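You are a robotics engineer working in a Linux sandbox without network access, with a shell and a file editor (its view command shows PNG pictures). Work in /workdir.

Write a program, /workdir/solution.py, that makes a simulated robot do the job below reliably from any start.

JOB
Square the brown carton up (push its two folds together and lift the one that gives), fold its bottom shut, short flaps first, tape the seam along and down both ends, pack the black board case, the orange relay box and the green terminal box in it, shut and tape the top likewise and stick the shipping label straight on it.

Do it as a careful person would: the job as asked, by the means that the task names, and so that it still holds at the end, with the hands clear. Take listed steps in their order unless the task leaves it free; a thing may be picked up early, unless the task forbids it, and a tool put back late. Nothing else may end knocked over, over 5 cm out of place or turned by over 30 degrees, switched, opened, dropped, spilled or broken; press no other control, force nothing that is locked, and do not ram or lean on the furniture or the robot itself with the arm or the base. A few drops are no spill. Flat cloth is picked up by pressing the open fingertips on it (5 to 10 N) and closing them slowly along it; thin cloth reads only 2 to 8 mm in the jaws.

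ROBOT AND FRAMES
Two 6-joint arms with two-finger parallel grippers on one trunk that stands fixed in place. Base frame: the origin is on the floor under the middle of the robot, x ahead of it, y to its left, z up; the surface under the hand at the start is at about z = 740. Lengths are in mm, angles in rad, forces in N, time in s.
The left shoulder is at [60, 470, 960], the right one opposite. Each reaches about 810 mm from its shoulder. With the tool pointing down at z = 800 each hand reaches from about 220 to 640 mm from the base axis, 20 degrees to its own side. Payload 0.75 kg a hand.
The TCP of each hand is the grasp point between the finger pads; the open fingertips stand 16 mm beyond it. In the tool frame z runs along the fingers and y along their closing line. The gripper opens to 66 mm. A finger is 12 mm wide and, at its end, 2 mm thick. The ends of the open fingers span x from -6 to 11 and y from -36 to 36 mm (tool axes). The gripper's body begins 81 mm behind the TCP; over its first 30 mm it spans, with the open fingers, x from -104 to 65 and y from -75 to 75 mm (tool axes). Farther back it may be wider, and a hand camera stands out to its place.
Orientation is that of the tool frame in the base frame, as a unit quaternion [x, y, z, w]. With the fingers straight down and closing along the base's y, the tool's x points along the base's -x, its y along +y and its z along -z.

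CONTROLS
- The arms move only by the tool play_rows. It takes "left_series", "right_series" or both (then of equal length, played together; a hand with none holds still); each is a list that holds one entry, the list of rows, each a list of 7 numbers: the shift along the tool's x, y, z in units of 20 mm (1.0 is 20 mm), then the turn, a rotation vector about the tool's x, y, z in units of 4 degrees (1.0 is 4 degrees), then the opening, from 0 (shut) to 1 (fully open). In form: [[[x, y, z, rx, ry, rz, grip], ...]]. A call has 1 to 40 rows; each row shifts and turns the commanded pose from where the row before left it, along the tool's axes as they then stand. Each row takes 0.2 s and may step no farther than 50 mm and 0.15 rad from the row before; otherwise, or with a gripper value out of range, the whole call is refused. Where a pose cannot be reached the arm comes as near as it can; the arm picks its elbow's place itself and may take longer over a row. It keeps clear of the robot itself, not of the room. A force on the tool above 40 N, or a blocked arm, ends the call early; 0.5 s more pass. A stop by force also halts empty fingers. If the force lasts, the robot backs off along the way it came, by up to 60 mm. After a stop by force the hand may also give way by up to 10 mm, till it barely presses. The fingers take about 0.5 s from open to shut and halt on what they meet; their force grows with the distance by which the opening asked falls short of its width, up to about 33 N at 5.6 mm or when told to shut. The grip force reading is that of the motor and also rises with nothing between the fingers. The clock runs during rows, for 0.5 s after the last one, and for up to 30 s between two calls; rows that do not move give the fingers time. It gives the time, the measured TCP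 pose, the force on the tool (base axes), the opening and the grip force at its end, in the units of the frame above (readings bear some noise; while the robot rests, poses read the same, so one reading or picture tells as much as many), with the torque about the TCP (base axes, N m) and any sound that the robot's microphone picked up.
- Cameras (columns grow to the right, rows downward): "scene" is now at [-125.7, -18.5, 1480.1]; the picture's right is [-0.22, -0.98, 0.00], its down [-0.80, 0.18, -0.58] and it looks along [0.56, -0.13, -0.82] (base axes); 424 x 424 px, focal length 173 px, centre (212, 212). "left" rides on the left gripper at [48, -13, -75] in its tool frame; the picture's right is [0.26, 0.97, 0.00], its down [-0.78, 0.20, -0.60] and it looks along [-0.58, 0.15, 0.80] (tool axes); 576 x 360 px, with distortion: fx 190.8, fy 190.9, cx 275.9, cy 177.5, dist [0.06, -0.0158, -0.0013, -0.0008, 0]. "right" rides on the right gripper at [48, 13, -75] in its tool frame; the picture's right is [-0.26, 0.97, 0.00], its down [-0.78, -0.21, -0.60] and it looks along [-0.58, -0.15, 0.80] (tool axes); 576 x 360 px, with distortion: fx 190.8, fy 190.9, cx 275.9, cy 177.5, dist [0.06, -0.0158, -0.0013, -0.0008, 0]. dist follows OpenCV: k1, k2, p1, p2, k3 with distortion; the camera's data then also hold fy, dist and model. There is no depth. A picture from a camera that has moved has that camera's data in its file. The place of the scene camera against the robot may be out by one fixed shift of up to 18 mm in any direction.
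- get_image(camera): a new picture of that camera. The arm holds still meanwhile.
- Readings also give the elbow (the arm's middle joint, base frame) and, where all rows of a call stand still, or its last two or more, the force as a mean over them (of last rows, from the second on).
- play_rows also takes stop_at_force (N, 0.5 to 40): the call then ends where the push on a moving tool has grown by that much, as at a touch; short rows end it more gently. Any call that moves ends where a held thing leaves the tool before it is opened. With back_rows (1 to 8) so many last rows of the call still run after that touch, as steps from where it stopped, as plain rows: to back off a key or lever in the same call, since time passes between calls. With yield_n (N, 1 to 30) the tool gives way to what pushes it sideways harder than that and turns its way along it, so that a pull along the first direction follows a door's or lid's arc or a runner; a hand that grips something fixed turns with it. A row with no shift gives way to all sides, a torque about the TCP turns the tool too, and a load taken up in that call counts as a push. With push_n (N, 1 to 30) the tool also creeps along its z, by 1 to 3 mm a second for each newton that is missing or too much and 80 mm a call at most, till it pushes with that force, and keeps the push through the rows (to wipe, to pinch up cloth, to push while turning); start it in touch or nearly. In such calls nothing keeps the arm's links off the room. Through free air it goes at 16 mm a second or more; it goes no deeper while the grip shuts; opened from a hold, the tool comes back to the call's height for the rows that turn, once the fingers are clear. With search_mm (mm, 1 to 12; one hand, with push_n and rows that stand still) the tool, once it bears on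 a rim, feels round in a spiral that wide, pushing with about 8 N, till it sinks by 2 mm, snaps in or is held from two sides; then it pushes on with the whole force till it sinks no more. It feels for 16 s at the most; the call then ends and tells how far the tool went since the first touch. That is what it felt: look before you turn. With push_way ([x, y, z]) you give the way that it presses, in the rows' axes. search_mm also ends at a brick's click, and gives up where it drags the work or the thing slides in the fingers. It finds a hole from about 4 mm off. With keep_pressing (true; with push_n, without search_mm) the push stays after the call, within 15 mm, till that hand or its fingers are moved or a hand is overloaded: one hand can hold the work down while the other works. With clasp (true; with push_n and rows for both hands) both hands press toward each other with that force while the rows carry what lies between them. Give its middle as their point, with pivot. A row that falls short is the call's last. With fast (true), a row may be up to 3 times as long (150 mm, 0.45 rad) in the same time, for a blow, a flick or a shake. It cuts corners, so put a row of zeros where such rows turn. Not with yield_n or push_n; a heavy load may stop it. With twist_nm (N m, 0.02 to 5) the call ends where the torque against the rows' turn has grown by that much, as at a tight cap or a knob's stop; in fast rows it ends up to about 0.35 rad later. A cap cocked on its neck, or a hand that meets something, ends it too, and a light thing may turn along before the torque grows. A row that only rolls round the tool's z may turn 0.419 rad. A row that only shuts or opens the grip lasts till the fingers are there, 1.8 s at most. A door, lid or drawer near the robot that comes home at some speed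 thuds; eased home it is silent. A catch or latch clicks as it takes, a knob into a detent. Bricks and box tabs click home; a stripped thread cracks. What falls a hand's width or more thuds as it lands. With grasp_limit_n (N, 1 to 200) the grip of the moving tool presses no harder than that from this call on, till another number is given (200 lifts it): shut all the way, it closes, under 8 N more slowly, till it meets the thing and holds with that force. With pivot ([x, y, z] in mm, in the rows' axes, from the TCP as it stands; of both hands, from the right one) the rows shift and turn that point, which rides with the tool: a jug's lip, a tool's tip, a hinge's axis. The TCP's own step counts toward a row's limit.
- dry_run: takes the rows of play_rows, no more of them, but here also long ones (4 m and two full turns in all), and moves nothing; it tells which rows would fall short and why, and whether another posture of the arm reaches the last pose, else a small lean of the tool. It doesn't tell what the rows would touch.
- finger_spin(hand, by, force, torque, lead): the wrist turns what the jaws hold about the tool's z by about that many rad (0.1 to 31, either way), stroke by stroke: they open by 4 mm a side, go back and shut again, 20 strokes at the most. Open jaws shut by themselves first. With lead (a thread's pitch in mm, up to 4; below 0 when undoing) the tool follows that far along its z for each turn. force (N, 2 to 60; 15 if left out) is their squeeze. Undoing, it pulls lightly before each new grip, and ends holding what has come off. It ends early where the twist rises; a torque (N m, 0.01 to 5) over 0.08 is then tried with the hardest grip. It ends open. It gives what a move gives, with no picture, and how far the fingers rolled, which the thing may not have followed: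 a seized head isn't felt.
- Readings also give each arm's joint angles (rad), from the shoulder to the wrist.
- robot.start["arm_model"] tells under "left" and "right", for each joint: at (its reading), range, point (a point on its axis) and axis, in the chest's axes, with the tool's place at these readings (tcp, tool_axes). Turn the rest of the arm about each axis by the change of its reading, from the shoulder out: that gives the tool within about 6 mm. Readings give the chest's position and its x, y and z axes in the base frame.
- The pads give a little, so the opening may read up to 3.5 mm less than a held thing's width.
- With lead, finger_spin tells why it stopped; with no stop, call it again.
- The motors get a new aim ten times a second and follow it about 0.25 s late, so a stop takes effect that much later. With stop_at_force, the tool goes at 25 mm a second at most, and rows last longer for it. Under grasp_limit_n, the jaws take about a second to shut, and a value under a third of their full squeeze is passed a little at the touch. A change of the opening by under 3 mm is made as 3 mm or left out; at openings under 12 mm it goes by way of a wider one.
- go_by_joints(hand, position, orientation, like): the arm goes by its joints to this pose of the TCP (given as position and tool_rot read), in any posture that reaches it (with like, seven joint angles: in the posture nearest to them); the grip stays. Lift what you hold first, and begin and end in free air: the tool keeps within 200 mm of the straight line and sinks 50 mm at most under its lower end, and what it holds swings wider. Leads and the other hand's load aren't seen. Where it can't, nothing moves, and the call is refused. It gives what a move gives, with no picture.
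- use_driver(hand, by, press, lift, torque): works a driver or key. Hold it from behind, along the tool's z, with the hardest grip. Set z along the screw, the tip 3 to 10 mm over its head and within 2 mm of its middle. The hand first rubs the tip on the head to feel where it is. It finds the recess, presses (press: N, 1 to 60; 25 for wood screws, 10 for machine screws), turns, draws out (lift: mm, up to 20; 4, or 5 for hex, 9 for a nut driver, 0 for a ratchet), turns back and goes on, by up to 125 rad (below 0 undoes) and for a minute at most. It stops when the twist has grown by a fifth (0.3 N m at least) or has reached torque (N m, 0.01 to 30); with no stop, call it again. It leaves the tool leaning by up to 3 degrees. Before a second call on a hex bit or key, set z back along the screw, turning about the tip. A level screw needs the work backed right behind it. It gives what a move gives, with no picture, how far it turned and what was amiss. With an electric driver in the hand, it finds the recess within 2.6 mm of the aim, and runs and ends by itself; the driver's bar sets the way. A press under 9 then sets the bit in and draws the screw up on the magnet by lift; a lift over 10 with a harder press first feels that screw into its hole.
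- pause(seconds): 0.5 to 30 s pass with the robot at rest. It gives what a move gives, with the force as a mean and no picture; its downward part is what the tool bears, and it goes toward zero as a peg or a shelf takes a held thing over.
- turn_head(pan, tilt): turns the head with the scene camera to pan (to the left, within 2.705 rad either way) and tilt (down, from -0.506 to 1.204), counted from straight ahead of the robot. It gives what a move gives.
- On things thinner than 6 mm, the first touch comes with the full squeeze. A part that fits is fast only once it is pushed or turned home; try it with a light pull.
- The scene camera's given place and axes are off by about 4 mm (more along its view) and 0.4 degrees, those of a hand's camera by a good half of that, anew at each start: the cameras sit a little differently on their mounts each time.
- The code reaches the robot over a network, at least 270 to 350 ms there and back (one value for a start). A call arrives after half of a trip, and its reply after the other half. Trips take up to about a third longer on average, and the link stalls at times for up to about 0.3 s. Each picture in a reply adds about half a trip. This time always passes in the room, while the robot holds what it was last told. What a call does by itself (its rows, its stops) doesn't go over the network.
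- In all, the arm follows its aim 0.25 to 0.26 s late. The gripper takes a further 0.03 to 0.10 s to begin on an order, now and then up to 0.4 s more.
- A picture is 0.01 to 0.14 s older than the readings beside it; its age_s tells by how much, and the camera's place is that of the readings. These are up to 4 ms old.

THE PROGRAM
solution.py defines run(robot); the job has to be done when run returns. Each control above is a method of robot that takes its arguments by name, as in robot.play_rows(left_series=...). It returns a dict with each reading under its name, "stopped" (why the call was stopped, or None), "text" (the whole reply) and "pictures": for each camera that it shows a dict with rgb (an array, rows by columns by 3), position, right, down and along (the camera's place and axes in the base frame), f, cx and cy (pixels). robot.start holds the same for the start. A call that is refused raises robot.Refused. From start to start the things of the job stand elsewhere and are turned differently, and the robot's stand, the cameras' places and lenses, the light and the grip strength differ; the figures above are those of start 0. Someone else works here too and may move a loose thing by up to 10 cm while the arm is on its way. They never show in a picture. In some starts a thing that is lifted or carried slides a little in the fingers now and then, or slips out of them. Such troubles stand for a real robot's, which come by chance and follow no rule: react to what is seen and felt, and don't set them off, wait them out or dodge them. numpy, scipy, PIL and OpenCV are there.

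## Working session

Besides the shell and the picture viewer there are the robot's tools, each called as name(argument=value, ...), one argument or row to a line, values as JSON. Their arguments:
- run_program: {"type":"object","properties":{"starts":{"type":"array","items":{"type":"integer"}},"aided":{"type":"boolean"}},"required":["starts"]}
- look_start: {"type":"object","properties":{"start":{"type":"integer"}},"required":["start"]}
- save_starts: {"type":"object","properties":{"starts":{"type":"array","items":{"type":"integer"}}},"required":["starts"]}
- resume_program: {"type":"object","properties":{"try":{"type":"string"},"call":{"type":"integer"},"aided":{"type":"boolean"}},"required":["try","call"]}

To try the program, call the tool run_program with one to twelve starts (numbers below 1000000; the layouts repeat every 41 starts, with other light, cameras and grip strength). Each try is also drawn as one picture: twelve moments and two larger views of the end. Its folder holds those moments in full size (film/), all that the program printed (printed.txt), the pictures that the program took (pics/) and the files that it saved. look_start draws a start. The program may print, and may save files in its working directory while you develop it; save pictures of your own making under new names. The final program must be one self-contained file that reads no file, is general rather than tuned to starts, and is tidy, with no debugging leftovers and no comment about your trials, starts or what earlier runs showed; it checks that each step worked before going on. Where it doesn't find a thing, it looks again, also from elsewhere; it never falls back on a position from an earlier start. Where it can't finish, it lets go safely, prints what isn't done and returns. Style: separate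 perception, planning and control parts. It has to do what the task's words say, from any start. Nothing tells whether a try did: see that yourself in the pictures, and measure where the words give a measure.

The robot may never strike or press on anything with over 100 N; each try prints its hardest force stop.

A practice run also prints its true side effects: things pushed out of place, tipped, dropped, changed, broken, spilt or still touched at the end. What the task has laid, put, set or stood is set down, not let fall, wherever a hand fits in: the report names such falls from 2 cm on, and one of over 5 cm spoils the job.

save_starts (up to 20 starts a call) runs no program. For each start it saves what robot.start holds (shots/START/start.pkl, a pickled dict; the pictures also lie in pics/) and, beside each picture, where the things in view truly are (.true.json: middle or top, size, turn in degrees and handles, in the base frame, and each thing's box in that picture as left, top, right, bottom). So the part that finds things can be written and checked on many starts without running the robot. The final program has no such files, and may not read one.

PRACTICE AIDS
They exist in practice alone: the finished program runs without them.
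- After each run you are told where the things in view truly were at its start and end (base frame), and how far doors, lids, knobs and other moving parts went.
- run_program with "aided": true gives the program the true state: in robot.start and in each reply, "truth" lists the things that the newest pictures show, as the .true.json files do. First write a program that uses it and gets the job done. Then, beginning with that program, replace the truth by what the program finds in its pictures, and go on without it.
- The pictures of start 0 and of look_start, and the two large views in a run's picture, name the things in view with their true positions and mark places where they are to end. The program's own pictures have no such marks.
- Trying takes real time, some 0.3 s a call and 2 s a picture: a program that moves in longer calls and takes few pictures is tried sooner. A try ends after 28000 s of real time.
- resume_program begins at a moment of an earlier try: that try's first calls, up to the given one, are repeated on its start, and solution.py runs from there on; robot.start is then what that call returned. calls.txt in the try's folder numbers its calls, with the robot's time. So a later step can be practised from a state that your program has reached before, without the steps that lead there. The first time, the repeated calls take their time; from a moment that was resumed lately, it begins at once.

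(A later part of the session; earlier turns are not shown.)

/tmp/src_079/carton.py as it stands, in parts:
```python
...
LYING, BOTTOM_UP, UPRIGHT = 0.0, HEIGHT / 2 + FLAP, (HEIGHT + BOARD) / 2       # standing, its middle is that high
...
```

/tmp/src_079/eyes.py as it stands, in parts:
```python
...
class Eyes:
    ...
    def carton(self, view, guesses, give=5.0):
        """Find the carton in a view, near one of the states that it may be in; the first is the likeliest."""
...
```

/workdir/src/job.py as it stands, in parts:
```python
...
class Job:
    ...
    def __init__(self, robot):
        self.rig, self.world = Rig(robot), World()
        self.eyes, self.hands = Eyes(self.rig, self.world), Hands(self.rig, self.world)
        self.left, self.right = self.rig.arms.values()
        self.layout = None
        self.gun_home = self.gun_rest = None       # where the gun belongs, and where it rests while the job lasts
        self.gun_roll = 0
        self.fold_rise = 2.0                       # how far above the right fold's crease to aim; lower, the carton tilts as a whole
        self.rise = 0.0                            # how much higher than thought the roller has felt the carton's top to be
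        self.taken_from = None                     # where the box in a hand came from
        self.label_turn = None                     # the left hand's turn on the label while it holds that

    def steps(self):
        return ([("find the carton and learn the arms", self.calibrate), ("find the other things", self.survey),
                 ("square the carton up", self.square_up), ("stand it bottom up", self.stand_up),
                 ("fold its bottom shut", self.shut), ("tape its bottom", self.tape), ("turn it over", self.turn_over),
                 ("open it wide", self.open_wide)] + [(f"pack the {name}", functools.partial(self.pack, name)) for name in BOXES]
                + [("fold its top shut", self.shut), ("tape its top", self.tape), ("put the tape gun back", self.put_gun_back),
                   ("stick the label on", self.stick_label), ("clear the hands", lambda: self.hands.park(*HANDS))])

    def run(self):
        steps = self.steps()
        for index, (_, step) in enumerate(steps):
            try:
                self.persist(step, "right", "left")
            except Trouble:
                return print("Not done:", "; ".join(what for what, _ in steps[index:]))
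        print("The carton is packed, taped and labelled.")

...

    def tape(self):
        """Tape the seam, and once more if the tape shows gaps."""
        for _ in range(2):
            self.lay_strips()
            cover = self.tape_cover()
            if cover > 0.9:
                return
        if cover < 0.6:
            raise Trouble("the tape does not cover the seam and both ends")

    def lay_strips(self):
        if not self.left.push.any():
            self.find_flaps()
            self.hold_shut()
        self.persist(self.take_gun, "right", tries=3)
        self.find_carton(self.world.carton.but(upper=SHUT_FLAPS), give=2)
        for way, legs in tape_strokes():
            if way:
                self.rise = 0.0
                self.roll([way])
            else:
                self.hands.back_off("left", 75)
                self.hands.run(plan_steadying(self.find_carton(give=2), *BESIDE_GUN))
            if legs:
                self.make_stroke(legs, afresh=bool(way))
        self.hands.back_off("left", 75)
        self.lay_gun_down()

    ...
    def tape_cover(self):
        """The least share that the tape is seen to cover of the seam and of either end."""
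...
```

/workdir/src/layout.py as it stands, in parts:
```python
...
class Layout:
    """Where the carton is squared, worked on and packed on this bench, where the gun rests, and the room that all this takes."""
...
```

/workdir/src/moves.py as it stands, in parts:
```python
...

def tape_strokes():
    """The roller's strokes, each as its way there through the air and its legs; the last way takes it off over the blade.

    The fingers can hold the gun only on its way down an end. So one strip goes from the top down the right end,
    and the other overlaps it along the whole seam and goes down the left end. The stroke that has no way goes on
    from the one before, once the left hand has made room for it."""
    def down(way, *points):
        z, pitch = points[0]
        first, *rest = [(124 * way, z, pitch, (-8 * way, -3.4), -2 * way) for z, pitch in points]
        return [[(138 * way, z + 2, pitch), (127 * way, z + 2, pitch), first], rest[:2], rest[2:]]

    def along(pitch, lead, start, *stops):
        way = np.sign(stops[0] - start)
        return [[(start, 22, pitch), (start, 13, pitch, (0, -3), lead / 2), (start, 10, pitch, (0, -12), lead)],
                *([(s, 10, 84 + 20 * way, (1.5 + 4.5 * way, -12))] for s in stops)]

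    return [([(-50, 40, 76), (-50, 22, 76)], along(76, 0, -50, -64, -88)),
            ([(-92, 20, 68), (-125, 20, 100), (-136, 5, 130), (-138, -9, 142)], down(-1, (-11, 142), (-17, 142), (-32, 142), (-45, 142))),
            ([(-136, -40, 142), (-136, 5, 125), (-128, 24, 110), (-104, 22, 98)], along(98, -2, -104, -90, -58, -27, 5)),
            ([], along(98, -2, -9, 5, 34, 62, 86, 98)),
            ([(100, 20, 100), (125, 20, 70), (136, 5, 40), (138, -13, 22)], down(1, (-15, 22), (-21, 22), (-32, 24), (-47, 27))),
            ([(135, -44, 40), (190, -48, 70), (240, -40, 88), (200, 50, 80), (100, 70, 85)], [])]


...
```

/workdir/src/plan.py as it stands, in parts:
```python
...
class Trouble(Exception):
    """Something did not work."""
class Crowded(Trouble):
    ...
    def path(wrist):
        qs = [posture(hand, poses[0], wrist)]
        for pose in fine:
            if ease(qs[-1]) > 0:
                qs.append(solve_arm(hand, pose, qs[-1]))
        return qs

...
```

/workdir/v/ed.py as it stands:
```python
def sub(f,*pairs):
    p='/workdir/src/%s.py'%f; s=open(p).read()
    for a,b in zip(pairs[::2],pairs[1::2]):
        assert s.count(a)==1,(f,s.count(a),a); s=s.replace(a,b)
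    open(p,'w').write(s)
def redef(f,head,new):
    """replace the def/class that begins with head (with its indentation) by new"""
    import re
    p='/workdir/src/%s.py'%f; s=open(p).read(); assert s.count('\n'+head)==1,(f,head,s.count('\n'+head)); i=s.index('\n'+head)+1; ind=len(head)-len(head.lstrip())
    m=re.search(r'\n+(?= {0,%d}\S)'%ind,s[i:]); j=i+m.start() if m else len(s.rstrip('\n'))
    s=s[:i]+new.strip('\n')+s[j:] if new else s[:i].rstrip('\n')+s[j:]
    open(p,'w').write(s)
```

View /workdir/v/a.png

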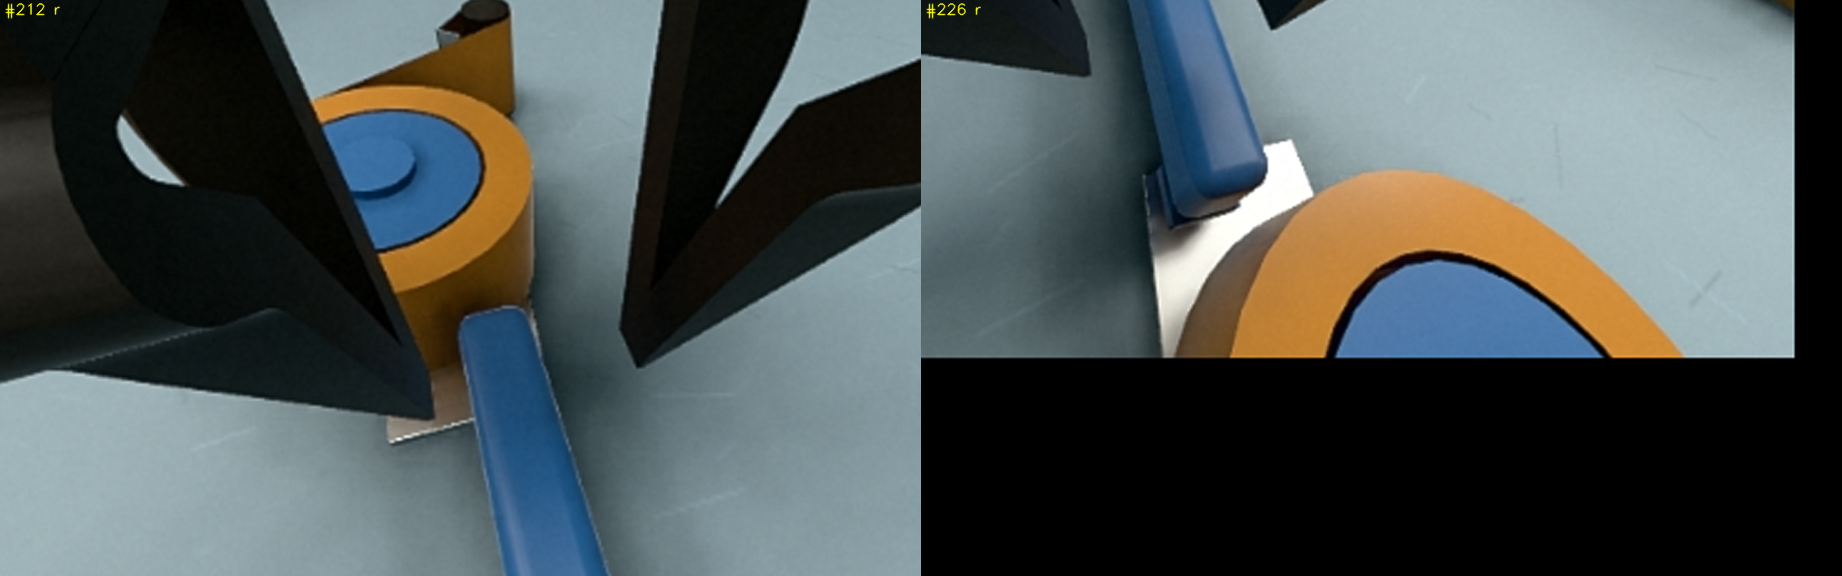

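```bash
cd /workdir && grep -n "tape_strokes" src/*.py v/*.py v/aud 2>/dev/null; cat v/ed.py; cat > /tmp/e1.py <<'E'
import sys; sys.path.insert(0,'/workdir/v')
from ed import *
redef('moves','def tape_strokes(','''def tape_strokes(steeper=0):
    """The roller's strokes, each as its way there through the air and its legs; the last way takes it off over the blade.

    The fingers can hold the gun only on its way down an end. So one strip goes from the top down the right end,
    and the other overlaps it along the whole seam and goes down the left end. The stroke that has no way goes on
    from the one before, once the left hand has made room for it. The roller trails the hand on the way back to the right end,
    and leads it along the seam: an upright gun ceases to lay tape there."""
    def down(way, *points):
        z, pitch = points[0]
        first, *rest = [(124 * way, z, pitch, (-8 * way, -3.4), -2 * way) for z, pitch in points]
        return [[(138 * way, z + 2, pitch), (127 * way, z + 2, pitch), first], rest[:2], rest[2:]]

    def along(start, *stops):
        landing, pitch, lead, drag = (106, 113 + steeper, -2, 6) if stops[0] > start else (76, 64, 0, -3)
        return [[(start, 22, landing), (start, 13, landing, (0, -3), lead / 2), (start, 10, landing, (0, -12), lead)],
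                *([(s, 10, pitch, (drag, -12))] for s in stops)]

    return [([(-50, 40, 76), (-50, 22, 76)], along(-50, -64, -88)),
            ([(-92, 20, 68), (-125, 20, 100), (-136, 5, 130), (-138, -9, 142)], down(-1, (-11, 142), (-17, 142), (-32, 142), (-45, 142))),
            ([(-136, -40, 142), (-136, 5, 125), (-128, 24, 112), (-104, 22, 106)], along(-104, -90, -58, -27, 5)),
            ([], along(-9, 5, 34, 62, 86, 100)),
            ([(102, 20, 104), (125, 20, 70), (136, 5, 40), (138, -13, 22)], down(1, (-15, 22), (-21, 22), (-32, 24), (-47, 27))),
            ([(135, -44, 40), (190, -48, 70), (240, -40, 88), (200, 50, 80), (100, 70, 85)], [])]
''')
redef('job','    def tape(','''    def tape(self):
        """Tape the seam, and again while the tape shows gaps."""
        for steeper in (0, 3, 6):
            self.lay_strips(tape_strokes(steeper))
            cover = self.tape_cover()
            if cover > 0.9:
                return
        if cover < 0.6:
            raise Trouble("the tape does not cover the seam and both ends")
        self.undone.append(f"close the gaps in the tape on its {'top' if self.world.carton.stance == UPRIGHT else 'bottom'}")
''')
sub('job','def lay_strips(self):','def lay_strips(self, strokes):','for way, legs in tape_strokes():','for way, legs in strokes:',
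'''        self.label_turn = None                     # the left hand's turn on the label while it holds that
''','''        self.label_turn = None                     # the left hand's turn on the label while it holds that
        self.undone = []
''','''                return print("Not done:", "; ".join(what for what, _ in steps[index:]))
        print("The carton is packed, taped and labelled.")''','''                self.undone += [what for what, _ in steps[index:]]
                break
        print("Not done: " + "; ".join(self.undone) if self.undone else "The carton is packed, taped and labelled.")''')
E
python3 /tmp/e1.py && sed -n '/    def tape(/,/def lay_strips/p' src/job.py
cat > /tmp/x3.py <<'E'

Layout.caution=0.0
_ts=tape_strokes
def tape_strokes(steeper=0):
    t=_ts(steeper)
    if not N[0]:
        t[2][0][2:]=[(-128,24,110),(-104,22,98)]; t[2][1][0][0]=(-104,22,98)
    N[0]+=1
    return t
N=[0]
E
./mk 79_19 5 264 exp=/tmp/x3.py stop=6; grep -n "tape_strokes" src/layout.py src/plan.py
```

```text
src/job.py:402:        for way, legs in tape_strokes():
src/layout.py:61:    return plan_rolling(carton, GUN_GRIP, [leg for way, legs in tape_strokes() for leg in [way] + legs])
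src/moves.py:329:def tape_strokes():
v/t1.py:16:S=tape_strokes()[3:]
def sub(f,*pairs):
    p='/workdir/src/%s.py'%f; s=open(p).read()
    for a,b in zip(pairs[::2],pairs[1::2]):
        assert s.count(a)==1,(f,s.count(a),a); s=s.replace(a,b)
    open(p,'w').write(s)
def redef(f,head,new):
    """replace the def/class that begins with head (with its indentation) by new"""
    import re
    p='/workdir/src/%s.py'%f; s=open(p).read(); assert s.count('\n'+head)==1,(f,head,s.count('\n'+head)); i=s.index('\n'+head)+1; ind=len(head)-len(head.lstrip())
    m=re.search(r'\n+(?= {0,%d}\S)'%ind,s[i:]); j=i+m.start() if m else len(s.rstrip('\n'))
    s=s[:i]+new.strip('\n')+s[j:] if new else s[:i].rstrip('\n')+s[j:]
    open(p,'w').write(s)
    def tape(self):
        """Tape the seam, and again while the tape shows gaps."""
        for steeper in (0, 3, 6):
            self.lay_strips(tape_strokes(steeper))
            cover = self.tape_cover()
            if cover > 0.9:
                return
        if cover < 0.6:
            raise Trouble("the tape does not cover the seam and both ends")
        self.undone.append(f"close the gaps in the tape on its {'top' if self.world.carton.stance == UPRIGHT else 'bottom'}")

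    def lay_strips(self, strokes):
resume 079_start19 call 264
11:28:22 2855 lines
src/layout.py:61:    return plan_rolling(carton, GUN_GRIP, [leg for way, legs in tape_strokes() for leg in [way] + legs])
```

resume_program(
  try="079_start19",
  call=264,
  aided=true,
)

```text
start 19: the program ran to its end; ended at 786 s after 45 calls; force stops 0; side effects: none; picture: runs/087_start19/film.png
truly, at the start (base frame, mm): black board case middle [364.0, 158.0, 753.0], turned -99.0 degrees; brown carton inside top [472.0, -198.0, 818.0], turned -94.0 degrees; orange relay box middle [331.0, -16.0, 757.0], turned -43.0 degrees; green terminal box middle [493.0, -19.0, 755.0], turned 78.0 degrees; shipping label middle [533.0, 107.0, 815.0], turned -62.0 degrees; brown carton back bottom flap middle [418.0, -345.0, 751.0], turned to 0.0 degrees (shut 90.0, open 0.0); brown carton back wall middle [504.0, -351.0, 751.0], turned to 178.0 degrees (shut 90.0, open 0.0); brown carton front bottom flap middle [427.0, -195.0, 742.0], turned to 0.0 degrees (shut 90.0, open 0.0); brown carton left bottom flap middle [434.0, -161.0, 748.0], turned to 0.0 degrees (shut 90.0, open 0.0); brown carton back top flap middle [590.0, -356.0, 751.0], turned to 0.0 degrees (shut 90.0, open 0.0); brown carton left wall middle [516.0, -166.0, 748.0], turned to 2.0 degrees (shut 90.0, open 0.0); brown carton front top flap middle [600.0, -207.0, 742.0], turned to 0.0 degrees (shut 90.0, open 0.0); brown carton left top flap middle [598.0, -171.0, 748.0], turned to 0.0 degrees (shut 90.0, open 0.0); blue tape gun middle [476.0, -628.0, 769.0], turned 13.0 degrees; label feeder middle [556.0, 120.0, 777.0], turned -62.0 degrees; carton leaflet middle [760.0, -196.0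, 873.0], turned -93.0 degrees
truly, at the end (base frame, mm): brown carton middle [309.0, -199.0, 864.0], turned -65.0 degrees; black board case middle [364.0, 158.0, 753.0], turned -99.0 degrees; brown carton inside top [379.0, -167.0, 906.0], turned -65.0 degrees; orange relay box middle [417.0, 70.0, 757.0], turned -149.0 degrees; green terminal box middle [309.0, -412.0, 755.0], turned 91.0 degrees; shipping label middle [533.0, 107.0, 815.0], turned -62.0 degrees; brown carton left wall middle [334.0, -68.0, 864.0], turned to 87.7 degrees (shut 90.0, open 0.0); brown carton right wall middle [427.0, -272.0, 864.0], turned to 87.7 degrees (shut 90.0, open 0.0); brown carton left bottom flap middle [348.0, -104.0, 908.0], turned to 90.0 degrees (shut 90.0, open 0.0); brown carton right bottom flap middle [412.0, -236.0, 908.0], turned to 90.0 degrees (shut 90.0, open 0.0); brown carton right top flap middle [427.0, -272.0, 782.0], turned to 0.1 degrees (shut 90.0, open 0.0); brown carton left top flap middle [334.0, -68.0, 782.0], turned to 0.0 degrees (shut 90.0, open 0.0); brown carton front bottom flap middle [344.0, -184.0, 912.0], turned to 90.1 degrees (shut 90.0, open 0.0); brown carton back bottom flap middle [416.0, -157.0, 912.0], turned to 90.3 degrees (shut 90.0, open 0.0); brown carton back wall middle [451.0, -141.0, 864.0], turned to 92.3 degrees (shut 90.0, open 0.0); brown carton front top flap middle [310.0, -199.0, 778.0], turned to 1.5 degrees (shut 90.0, open 0.0)
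truly, parts that move: brown carton back bottom flap turns from 90 (shut) to 0 (open) degrees: 0 at the start, 0 to 90.3 on the way, 90.3 at the end; brown carton back wall turns from 90 (shut) to 0 (open) degrees: 178 at the start, 92.3 to 178 on the way, 92.3 at the end; brown carton front bottom flap turns from 90 (shut) to 0 (open) degrees: 0 at the start, 0 to 90.3 on the way, 90.1 at the end; brown carton left bottom flap turns from 90 (shut) to 0 (open) degrees: 0 at the start, 0 to 90 on the way, 90 at the end; brown carton back top flap turns from 90 (shut) to 0 (open) degrees: 0 at the start, -1.1 to 1.2 on the way, -0.4 at the end; brown carton left wall turns from 90 (shut) to 0 (open) degrees: 2 at the start, 2 to 87.7 on the way, 87.7 at the end; brown carton front top flap turns from 90 (shut) to 0 (open) degrees: 0 at the start, -4.1 to 2.2 on the way, 1.5 at the end; brown carton left top flap turns from 90 (shut) to 0 (open) degrees: 0 at the start, 0 to 0 on the way, 0 at the end
```

```bash
cd /workdir && v/xl 265 | tail -45; grep differs runs/087*/log.txt; cat v/aud; (nohup v/aud 0 1 2 3 4 5 6 7 8 9 10 11 12 13 14 15 16 17 18 19 20 21 22 23 24 25 26 27 28 29 30 31 32 33 34 35 36 37 38 39 > /tmp/aud.txt 2>&1 &)
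```

```text
!#267 R(466 -325 1093) e(0 -2 2)0 F(10 -4 4) g19.2 heard: rip 
!#268 R(452 -297 1091) e(0 -1 -1)0 F(9 -2 4) g19.2 FT=-3 heard: rip 
!#269 R(441 -271 1091) e(2 -5 -1)1 F(3 -8 8) g19.2 |carton (319 -207 864) y-65 t90 heard: rip 
#271 scene 
*271 carton bu (378 -172 -66) a87 (90 90 90 90) err(-4 -2 0 -0) a88  f0.94 
!#276 R(427 -236 1091) e(4 -5 -0)1 F(0 -11 6) g19.2 heard: rip 
!#277 R(416 -211 1092) e(4 -5 1)1 F(2 -11 7) g19.2 heard: rip 
!#278 R(407 -190 1093) e(5 -6 1)1 F(1 -12 6) g19.2 heard: rip 
!#279 R(399 -176 1092) e(4 -4 -1)1 F(2 -11 6) g19.2 |carton (313 -196 865) y-65 t90 heard: rip 
#280 R(306 20 1106) e(41 -96 102)37 F(-1 -11 -4) g19.2 
#281 R(265 112 1007) e(-0 -4 3)3 F(0 -14 -2) g19.2 
#282 right 
#283 scene 
#284 left 
*284 gun_grip (3 0 -9)(-1 0 -0)  f0.57 
#285 scene 
*285 carton bu (378 -172 -65) a87 (90 90 90 90) err(-4 -4 0 0) a88  f0.85 
#286 R(263 115 1009) e(-1 -2 3)2 F(-1 18 -10) g19.2 
#287 R(263 118 1007) e(-0 1 1)1 F(-0 -14 -2) g19.2 
#288 R(264 116 1006) e(1 -1 -1)0 F(1 -12 -3) g19.2 
!#289 R(274 102 1008) e(5 -2 3)3 F(-3 20 -6) g20.0 |carton (308 -200 864) y-65 t90 heard: rip 
!#290 R(274 99 992) e(3 -2 -1)2 F(-3 12 1) g20.0 heard: rip 
#291 R(277 95 985) e(3 -1 -2)1 F(-3 16 -4) g20.0 
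!#292 R(312 14 1165) e(-46 102 -20)6 F(1 16 -5) g19.5 heard: snap 
#293 R(361 -87 1184) e(2 1 -1)2 F(3 12 -4) g19.5 
#295 R(482 -635 912) e(1 -1 -2)1 F(-7 8 0) g19.2 
#296 R(483 -636 873) e(1 -3 -2)3 F(-6 6 4) g19.2 
#297 R(399 -667 765) e(-2 -2 -3)2 g19.2 
#298 R(400 -666 766) e(-1 -1 -3)2 
#299 R(398 -679 833) e(-1 -0 -4)2 
#300 scene |gun (466 -656 769) y-7 t0 
*300 carton bu (377 -173 -66) a87 (90 90 90 90) err(-3 -3 0 -0) a88  f0.90 
#301 scene 
*301 share scene tape 1.0 
#304 left 
*304 share left tape 1.0 
#305 R(400 -681 836) e(1 -2 -1)2 
#306 R(476 -512 1374) e(2 -0 3)0 
#307 J R(485 -512 1216) e(12 -0 -156)46 
#308 R(450 -336 889) e(-1 -0 1)0 
#309 right RB=90 
*309 share right tape 1.0 
@6 turn it over (#309, 786 s, cpu 8)
! exit 
@end (#309, 786 s, cpu 8)
#!/bin/bash
cd /workdir; n=$#; h=$(( (n+1)/2 ))
(timeout 560 python3 v/audit.py ${@:1:$h} > /tmp/a1.txt 2>&1 & [ $n -gt 1 ] && timeout 560 python3 v/audit.py ${@:$((h+1))} > /tmp/a2.txt 2>&1; wait)
cat /tmp/a1.txt /tmp/a2.txt | sed -E 's/ [bog]:L\(3[2-6][05] -[35][05] (155|-25)\)//g; s/G\([^)]*\)(s|[0-9]+)/G\1/g; s/ (Gs )?G12//g; s/ Gs \|/ |/' | cut -c1-260
```

```bash
cd /workdir && pkill -f audit.py; sleep 1; ls runs | awk -F_ '{a[$1]=a[$1]" "substr($2,6)} END{for(k in a) if (split(a[k],x," ")>2) print k, a[k]}' | sort | tail -8; v/aud 0 3 7 12 21 33
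```

```text
061  1 13 2
062  1 13 2
065  1 13 14 19 2 25 27 3 5 8
066  0 10 11 12 15 16 4 6 7 9
068  0 1 12 13 14 17 2 3 5 6 8 9
069  2 5 8 9
076  0 10 11 15 16 18 25 4 5 6 7 8
079  13 14 15 19 20 25 26 27 3 31 36 38
0 (450 -180 -90) 1295s cpu14 flat(435 -190 -72) work(425 -160 -65) pack(435 -255 -110) Dlr Gs o:L(420 110 30) b:L(395 -35 135) o:L(395 -35 -25) g:L(380 -35 155) Gs T35/26 | square up/q3 left=2 tapetom/q3 left=1 stick on/label left=-4
3 (346 -207 -80) 1283s cpu25 flat(360 -210 -68) work(345 -190 -71) Dlr g:L(540 150 180) Gs T35/21 | stick on/stand left=-3 stick on/label left=-4
7 (400 -83 -77) 1256s cpu12 flat(405 -130 -72) work(385 -170 -65) Dlr Gs T0/47 | stick on/label left=-3
12 (473 -225 -75) 1313s cpu12 flat(405 -190 -68) work(395 -170 -65) pack(395 -255 -110) Dr Gs o:L(380 110 150) g:L(420 190 -120) b:L(365 -20 155) Gs T35/30 | stick on/label left=-4
21 (426 -119 -79) 1281s cpu14 flat(405 -130 -72) work(385 -170 -65) Gs g:L(300 150 120) o:L(480 90 180) Gs T0/47 | stick on/label left=-3
33 (422 -37 -89) 1291s cpu13 flat(405 -130 -72) work(385 -170 -65) Dlr Gs o:L(300 150 30) Gs T0/47 | stick on/label left=-3
```

```bash
cd /workdir && sed -n 1,175p src/layout.py
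```

```text
# ---------------------------------------------------------------- planning: where things go
# Places (x, y, turn) at which both arms work best; the nearest one that this bench has room for is taken.
FLAT_SPOT, WORK_SPOT, PACK_SPOT = vec(405, -130, -68), vec(385, -160, -65), vec(385, -255, -110)
SHARED_SPOT, GUN_SPOT = vec(335, -35, 155), vec(460, -600, 0)
TURNING_SHIFT = vec(5, -45, -8)
ROOM_FOR_BOXES = 420                           # the bench that is wanted left of the flat carton's place
GUN_POINTS = GUN_GRIP.inv() @ points_on(GUN.hull)


def around(place, xs, ys, turns, best=np.zeros(3)):
    """Places on a lattice of steps from this one, those nearest to the best step first."""
    steps = lattice(xs, ys, turns)
    return place + steps[np.argsort(np.linalg.norm((steps - best) * vec(1, 1, 2), axis=1), kind="stable")]


def low(*clouds):
    """Those points that are low enough to meet a thing on the bench."""
    cloud = np.vstack(clouds)
    return cloud[cloud[:, 2] < BENCH + 110]


def room_for(shape, pose, cloud):
    return distances(cloud, placed(pose, shape.hull)).min()


def squaring_sweep(flat, work):
    lying, standing = squared(flat), Carton(work, BOTTOM_UP, 88)
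    body = lying.pose.inv() @ points_on(lying.blocks())
    return low(sweep(Squaring(flat).plan()), points_on(flat.blocks()),
               *(pose @ body for pose in standing_poses(lying, standing, np.linspace(0, 1, 6), 0)))


def shifting_sweep(carton, start, end):
    return low(*(points_on(carton.but(place=place).blocks()) for place in np.linspace(start, end, 9)))


def turned_over(carton):
    return Carton(carton.place + TURNING_SHIFT, UPRIGHT, 90)


def turning_sweep(carton):
    goal = turned_over(carton)
    body = goal.pose.inv() @ points_on(goal.blocks())
    return low(sweep(plan_turning(carton, goal)), *(turning_pose(carton, goal, share, 0) @ body for share in np.linspace(0, 1, 13)))


def handing_sweep(box):
    pose = resting(*SHARED_SPOT)
    return low(sweep(plan_picking("right", box, pose, packing_grip(box, -1))), pose @ points_on(box.hull))


def plan_folding(carton):
    """The folding of the first three flaps, all of which the left hand has to reach without letting go."""
    plan = [dict(left=stage.get("left")) for stage in plan_straddling(carton, Pose()) + plan_left_flap(carton)]
    for planner in (plan_right_flap, plan_front_flap):
        plan += [dict(left=stage.get("left")) for stage in planner(carton, course(plan, "left")[-1][0])]
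    return plan


def plan_taping(carton):
    return plan_rolling(carton, GUN_GRIP, [leg for way, legs in tape_strokes() for leg in [way] + legs])


def choose_pinch(carton, goal, wanted):
    """How to take the back flap to bring the standing carton to the goal: as wanted, if the arm can."""
    def merit(pinch):
        plan = plan_pinching(carton, *pinch)
        return ease_of(plan + plan_shifting(carton, plan[1]["right"], goal))

    return choose([wanted, *itertools.product((25, 70, -30), (45, 25, 8, -25), (1, -1))], merit, 0.03)[0]


def choose_gun_roll(gun, carton):
    """How far the hand has to lean to take the gun, so that its wrist lasts through the taping; and the arm's ease then."""
    return choose((6, 9, 12, 15), lambda roll: ease_of(plan_gun_grasp(gun, roll) + plan_gun_lifting(gun, carton)), 0.1)


def choose_label_turn(feeder, carton):
    """From how far to the left the hand had best take the label; and its room then."""
    def merit(turn):
        taking = plan_label_taking(feeder, turn)
        path, room = follow_plan("left", taking + plan_label_laying(label_goal(carton), turn))
        yield 200 * room
        if room > 0:
            yield clearances("left", path[0], hand_points(24), carton.blocks()).min()
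            yield distances(sweep(taking), carton.blocks()).min()

    return choose((0, 20, 35, -15, 43, 50), merit, 25)


def grasp_merit(hand, tool, blocks):
    """How well a hand can take or leave a box at this pose: above 0 it can."""
    path, room = follow(hand, [tool.shifted(65 * Z), tool])
    if room < 0.08:
        return -1.0
    clear = min(clearances(hand, path[-1], skin, others).min() - spare
                for skin, others, spare in ((hand_points(OPEN), blocks, 0), (PALM_POINTS, blocks, 10), (PALM_POINTS, FURNITURE, 0)))
    return min(100 * room, 2 * clear - 6, np.degrees(path[-1][2]) - 45, 25) + 15 * (-tool.R[2, 2] - 1) - 5 * (path[-1][4] < 0)


def headroom(box, pose, blocks):
    """How near a box comes to the blocks when it is lifted."""
    return distances(pose.shifted(60 * Z) @ points_on(box.hull, 15), blocks).min()


def good_picks(hand, box, pose, blocks):
    """The best few grips with which a hand can take a box at this pose and lift it, each as (merit, hand, grip)."""
    if headroom(box, pose, blocks) < 2:
        return []
    grips = [(box_grip(end, lean, camera, -share * box.size[0]), 12 * share)
             for end, lean, camera, share in itertools.product((1, -1), (15, 25, 35, 45), (1, -1), (0, 0.15, 0.3))]
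    picks = [(grasp_merit(hand, pose @ grip, blocks) - cost, hand, grip) for grip, cost in grips]
    return sorted((pick for pick in picks if pick[0] > 0), key=lambda pick: -pick[0])[:7]


def pick_merit(box, pose, blocks):
    return max((pick[0] for hand in HANDS for pick in good_picks(hand, box, pose, blocks)), default=0)


def choose_packing_grip(box, pose, blocks):
    """The grip for packing a box, and its merit; at best the hand leans away from the robot, as it does in the carton."""
    away = 1 if pose.R[0, 0] > 0 else -1
    return choose((packing_grip(box, end) for end in (away, -away)), lambda grip: grasp_merit("right", pose @ grip, blocks), 15)


class Layout:
    """Where the carton is squared, worked on and packed on this bench, where the gun rests, and the room that all this takes."""

    def __init__(self, world):
        self.world = world
        self.fixed = placed(world.places[FEEDER], FEEDER.hull) + [world.map.leaflet]
        self.caution = 0.0                         # how much wider a berth to give things, as a hand has met one
        narrow = np.clip(ROOM_FOR_BOXES + FLAT_SPOT[1] - world.map.left, 0, 60)
        self.work, _ = choose(around(WORK_SPOT, (-40, 40, 9), (-30, 20, 6), (-6, 6, 3), -narrow / 3 * Y), self.work_merits, 15)
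        self.flat, _ = choose(around(FLAT_SPOT, (-45, 45, 7), (-80, 20, 6), (-8, 8, 5), -narrow * Y), self.flat_merits, 15)
        self.pack, _ = choose(around(PACK_SPOT, (-20, 50, 8), (0, 0, 1), (0, 0, 1)), self.pack_merits, 15)
        upright = Carton(self.work, UPRIGHT, 90)
        self.taken = low(squaring_sweep(Carton(self.flat), self.work), turning_sweep(Carton(self.work, BOTTOM_UP, 90, SHUT_FLAPS)),
                         shifting_sweep(upright, self.work, self.pack))

    def beside(self, *things):
        """The blocks of all other things."""
        return [(pose, half + self.caution) for pose, half in self.world.blocks(*things) + self.fixed]

    def footing(self, carton, overhang):
        """15 for a carton that overhangs the bench by that much, and more for less."""
        base = points_on(carton.blocks())
        return 15 + overhang + self.world.map.free(base[base[:, 2] < BENCH + 10]).min()

    def work_merits(self, place):
        bottom_up, shut = Carton(place, BOTTOM_UP, 90, SHUT_FLAPS), Carton(place, UPRIGHT, 90, SHUT_FLAPS)
        yield self.footing(shut, 35)
        yield from (14 + 200 * ease_of(plan_folding(carton)) for carton in (bottom_up, shut))
        for carton in (bottom_up, shut):
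            yield from (5 + 50 * ease_of(plan) for plan in (plan_back_flap(carton), plan_steadying(carton, *BESIDE_GUN)))
        yield from map(np.add, self.turning_merits(bottom_up), (0, 14, -8))
        yield distances(low(sweep(plan_taping(shut), GUN_POINTS)), self.fixed).min()

    def turning_merits(self, carton):
        plan = plan_turning(carton, turned_over(carton))
        yield 200 * ease_of(plan)
        yield distances(sweep(plan), FURNITURE[1:]).min() - 4
        yield distances(turning_sweep(carton), self.fixed).min() + 8

    def label_merits(self, carton):
        yield choose_label_turn(self.world.places[FEEDER], carton)[1]
        yield 200 * ease_of(plan_steadying(carton, *BESIDE_LABEL) + plan_label_pressing(label_goal(carton)))

    def flat_merits(self, place):
        flat = Carton(place)
        yield self.footing(flat, 65)
        yield distances(points_on(flat.blocks()), self.fixed).min()
        yield 6 + 150 * ease_of(plan_standing(squared(flat), Carton(self.work, BOTTOM_UP, 88)))
        yield distances(squaring_sweep(flat, self.work), self.fixed).min()
        yield 150 * ease_of(Squaring(flat).plan())
```

```bash
cd /workdir && ./mk && cp -r src /tmp/src_088 && df -h /workdir | tail -1 && du -sh runs && (nohup sh -c 'for s in "1 2 4 5 6 8 9 10" "11 13 14 15 16 17 18 19" "20 22 23 24 25 26 27 28" "29 30 31 32 34 35 36 37 38 39"; do nice -n 19 python3 v/audit.py $s; done' > /tmp/aud.txt 2>&1 &)
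```

```text
11:32:59 2845 lines
/dev/vda        252G   15G   67G  18% /
13G	runs
```

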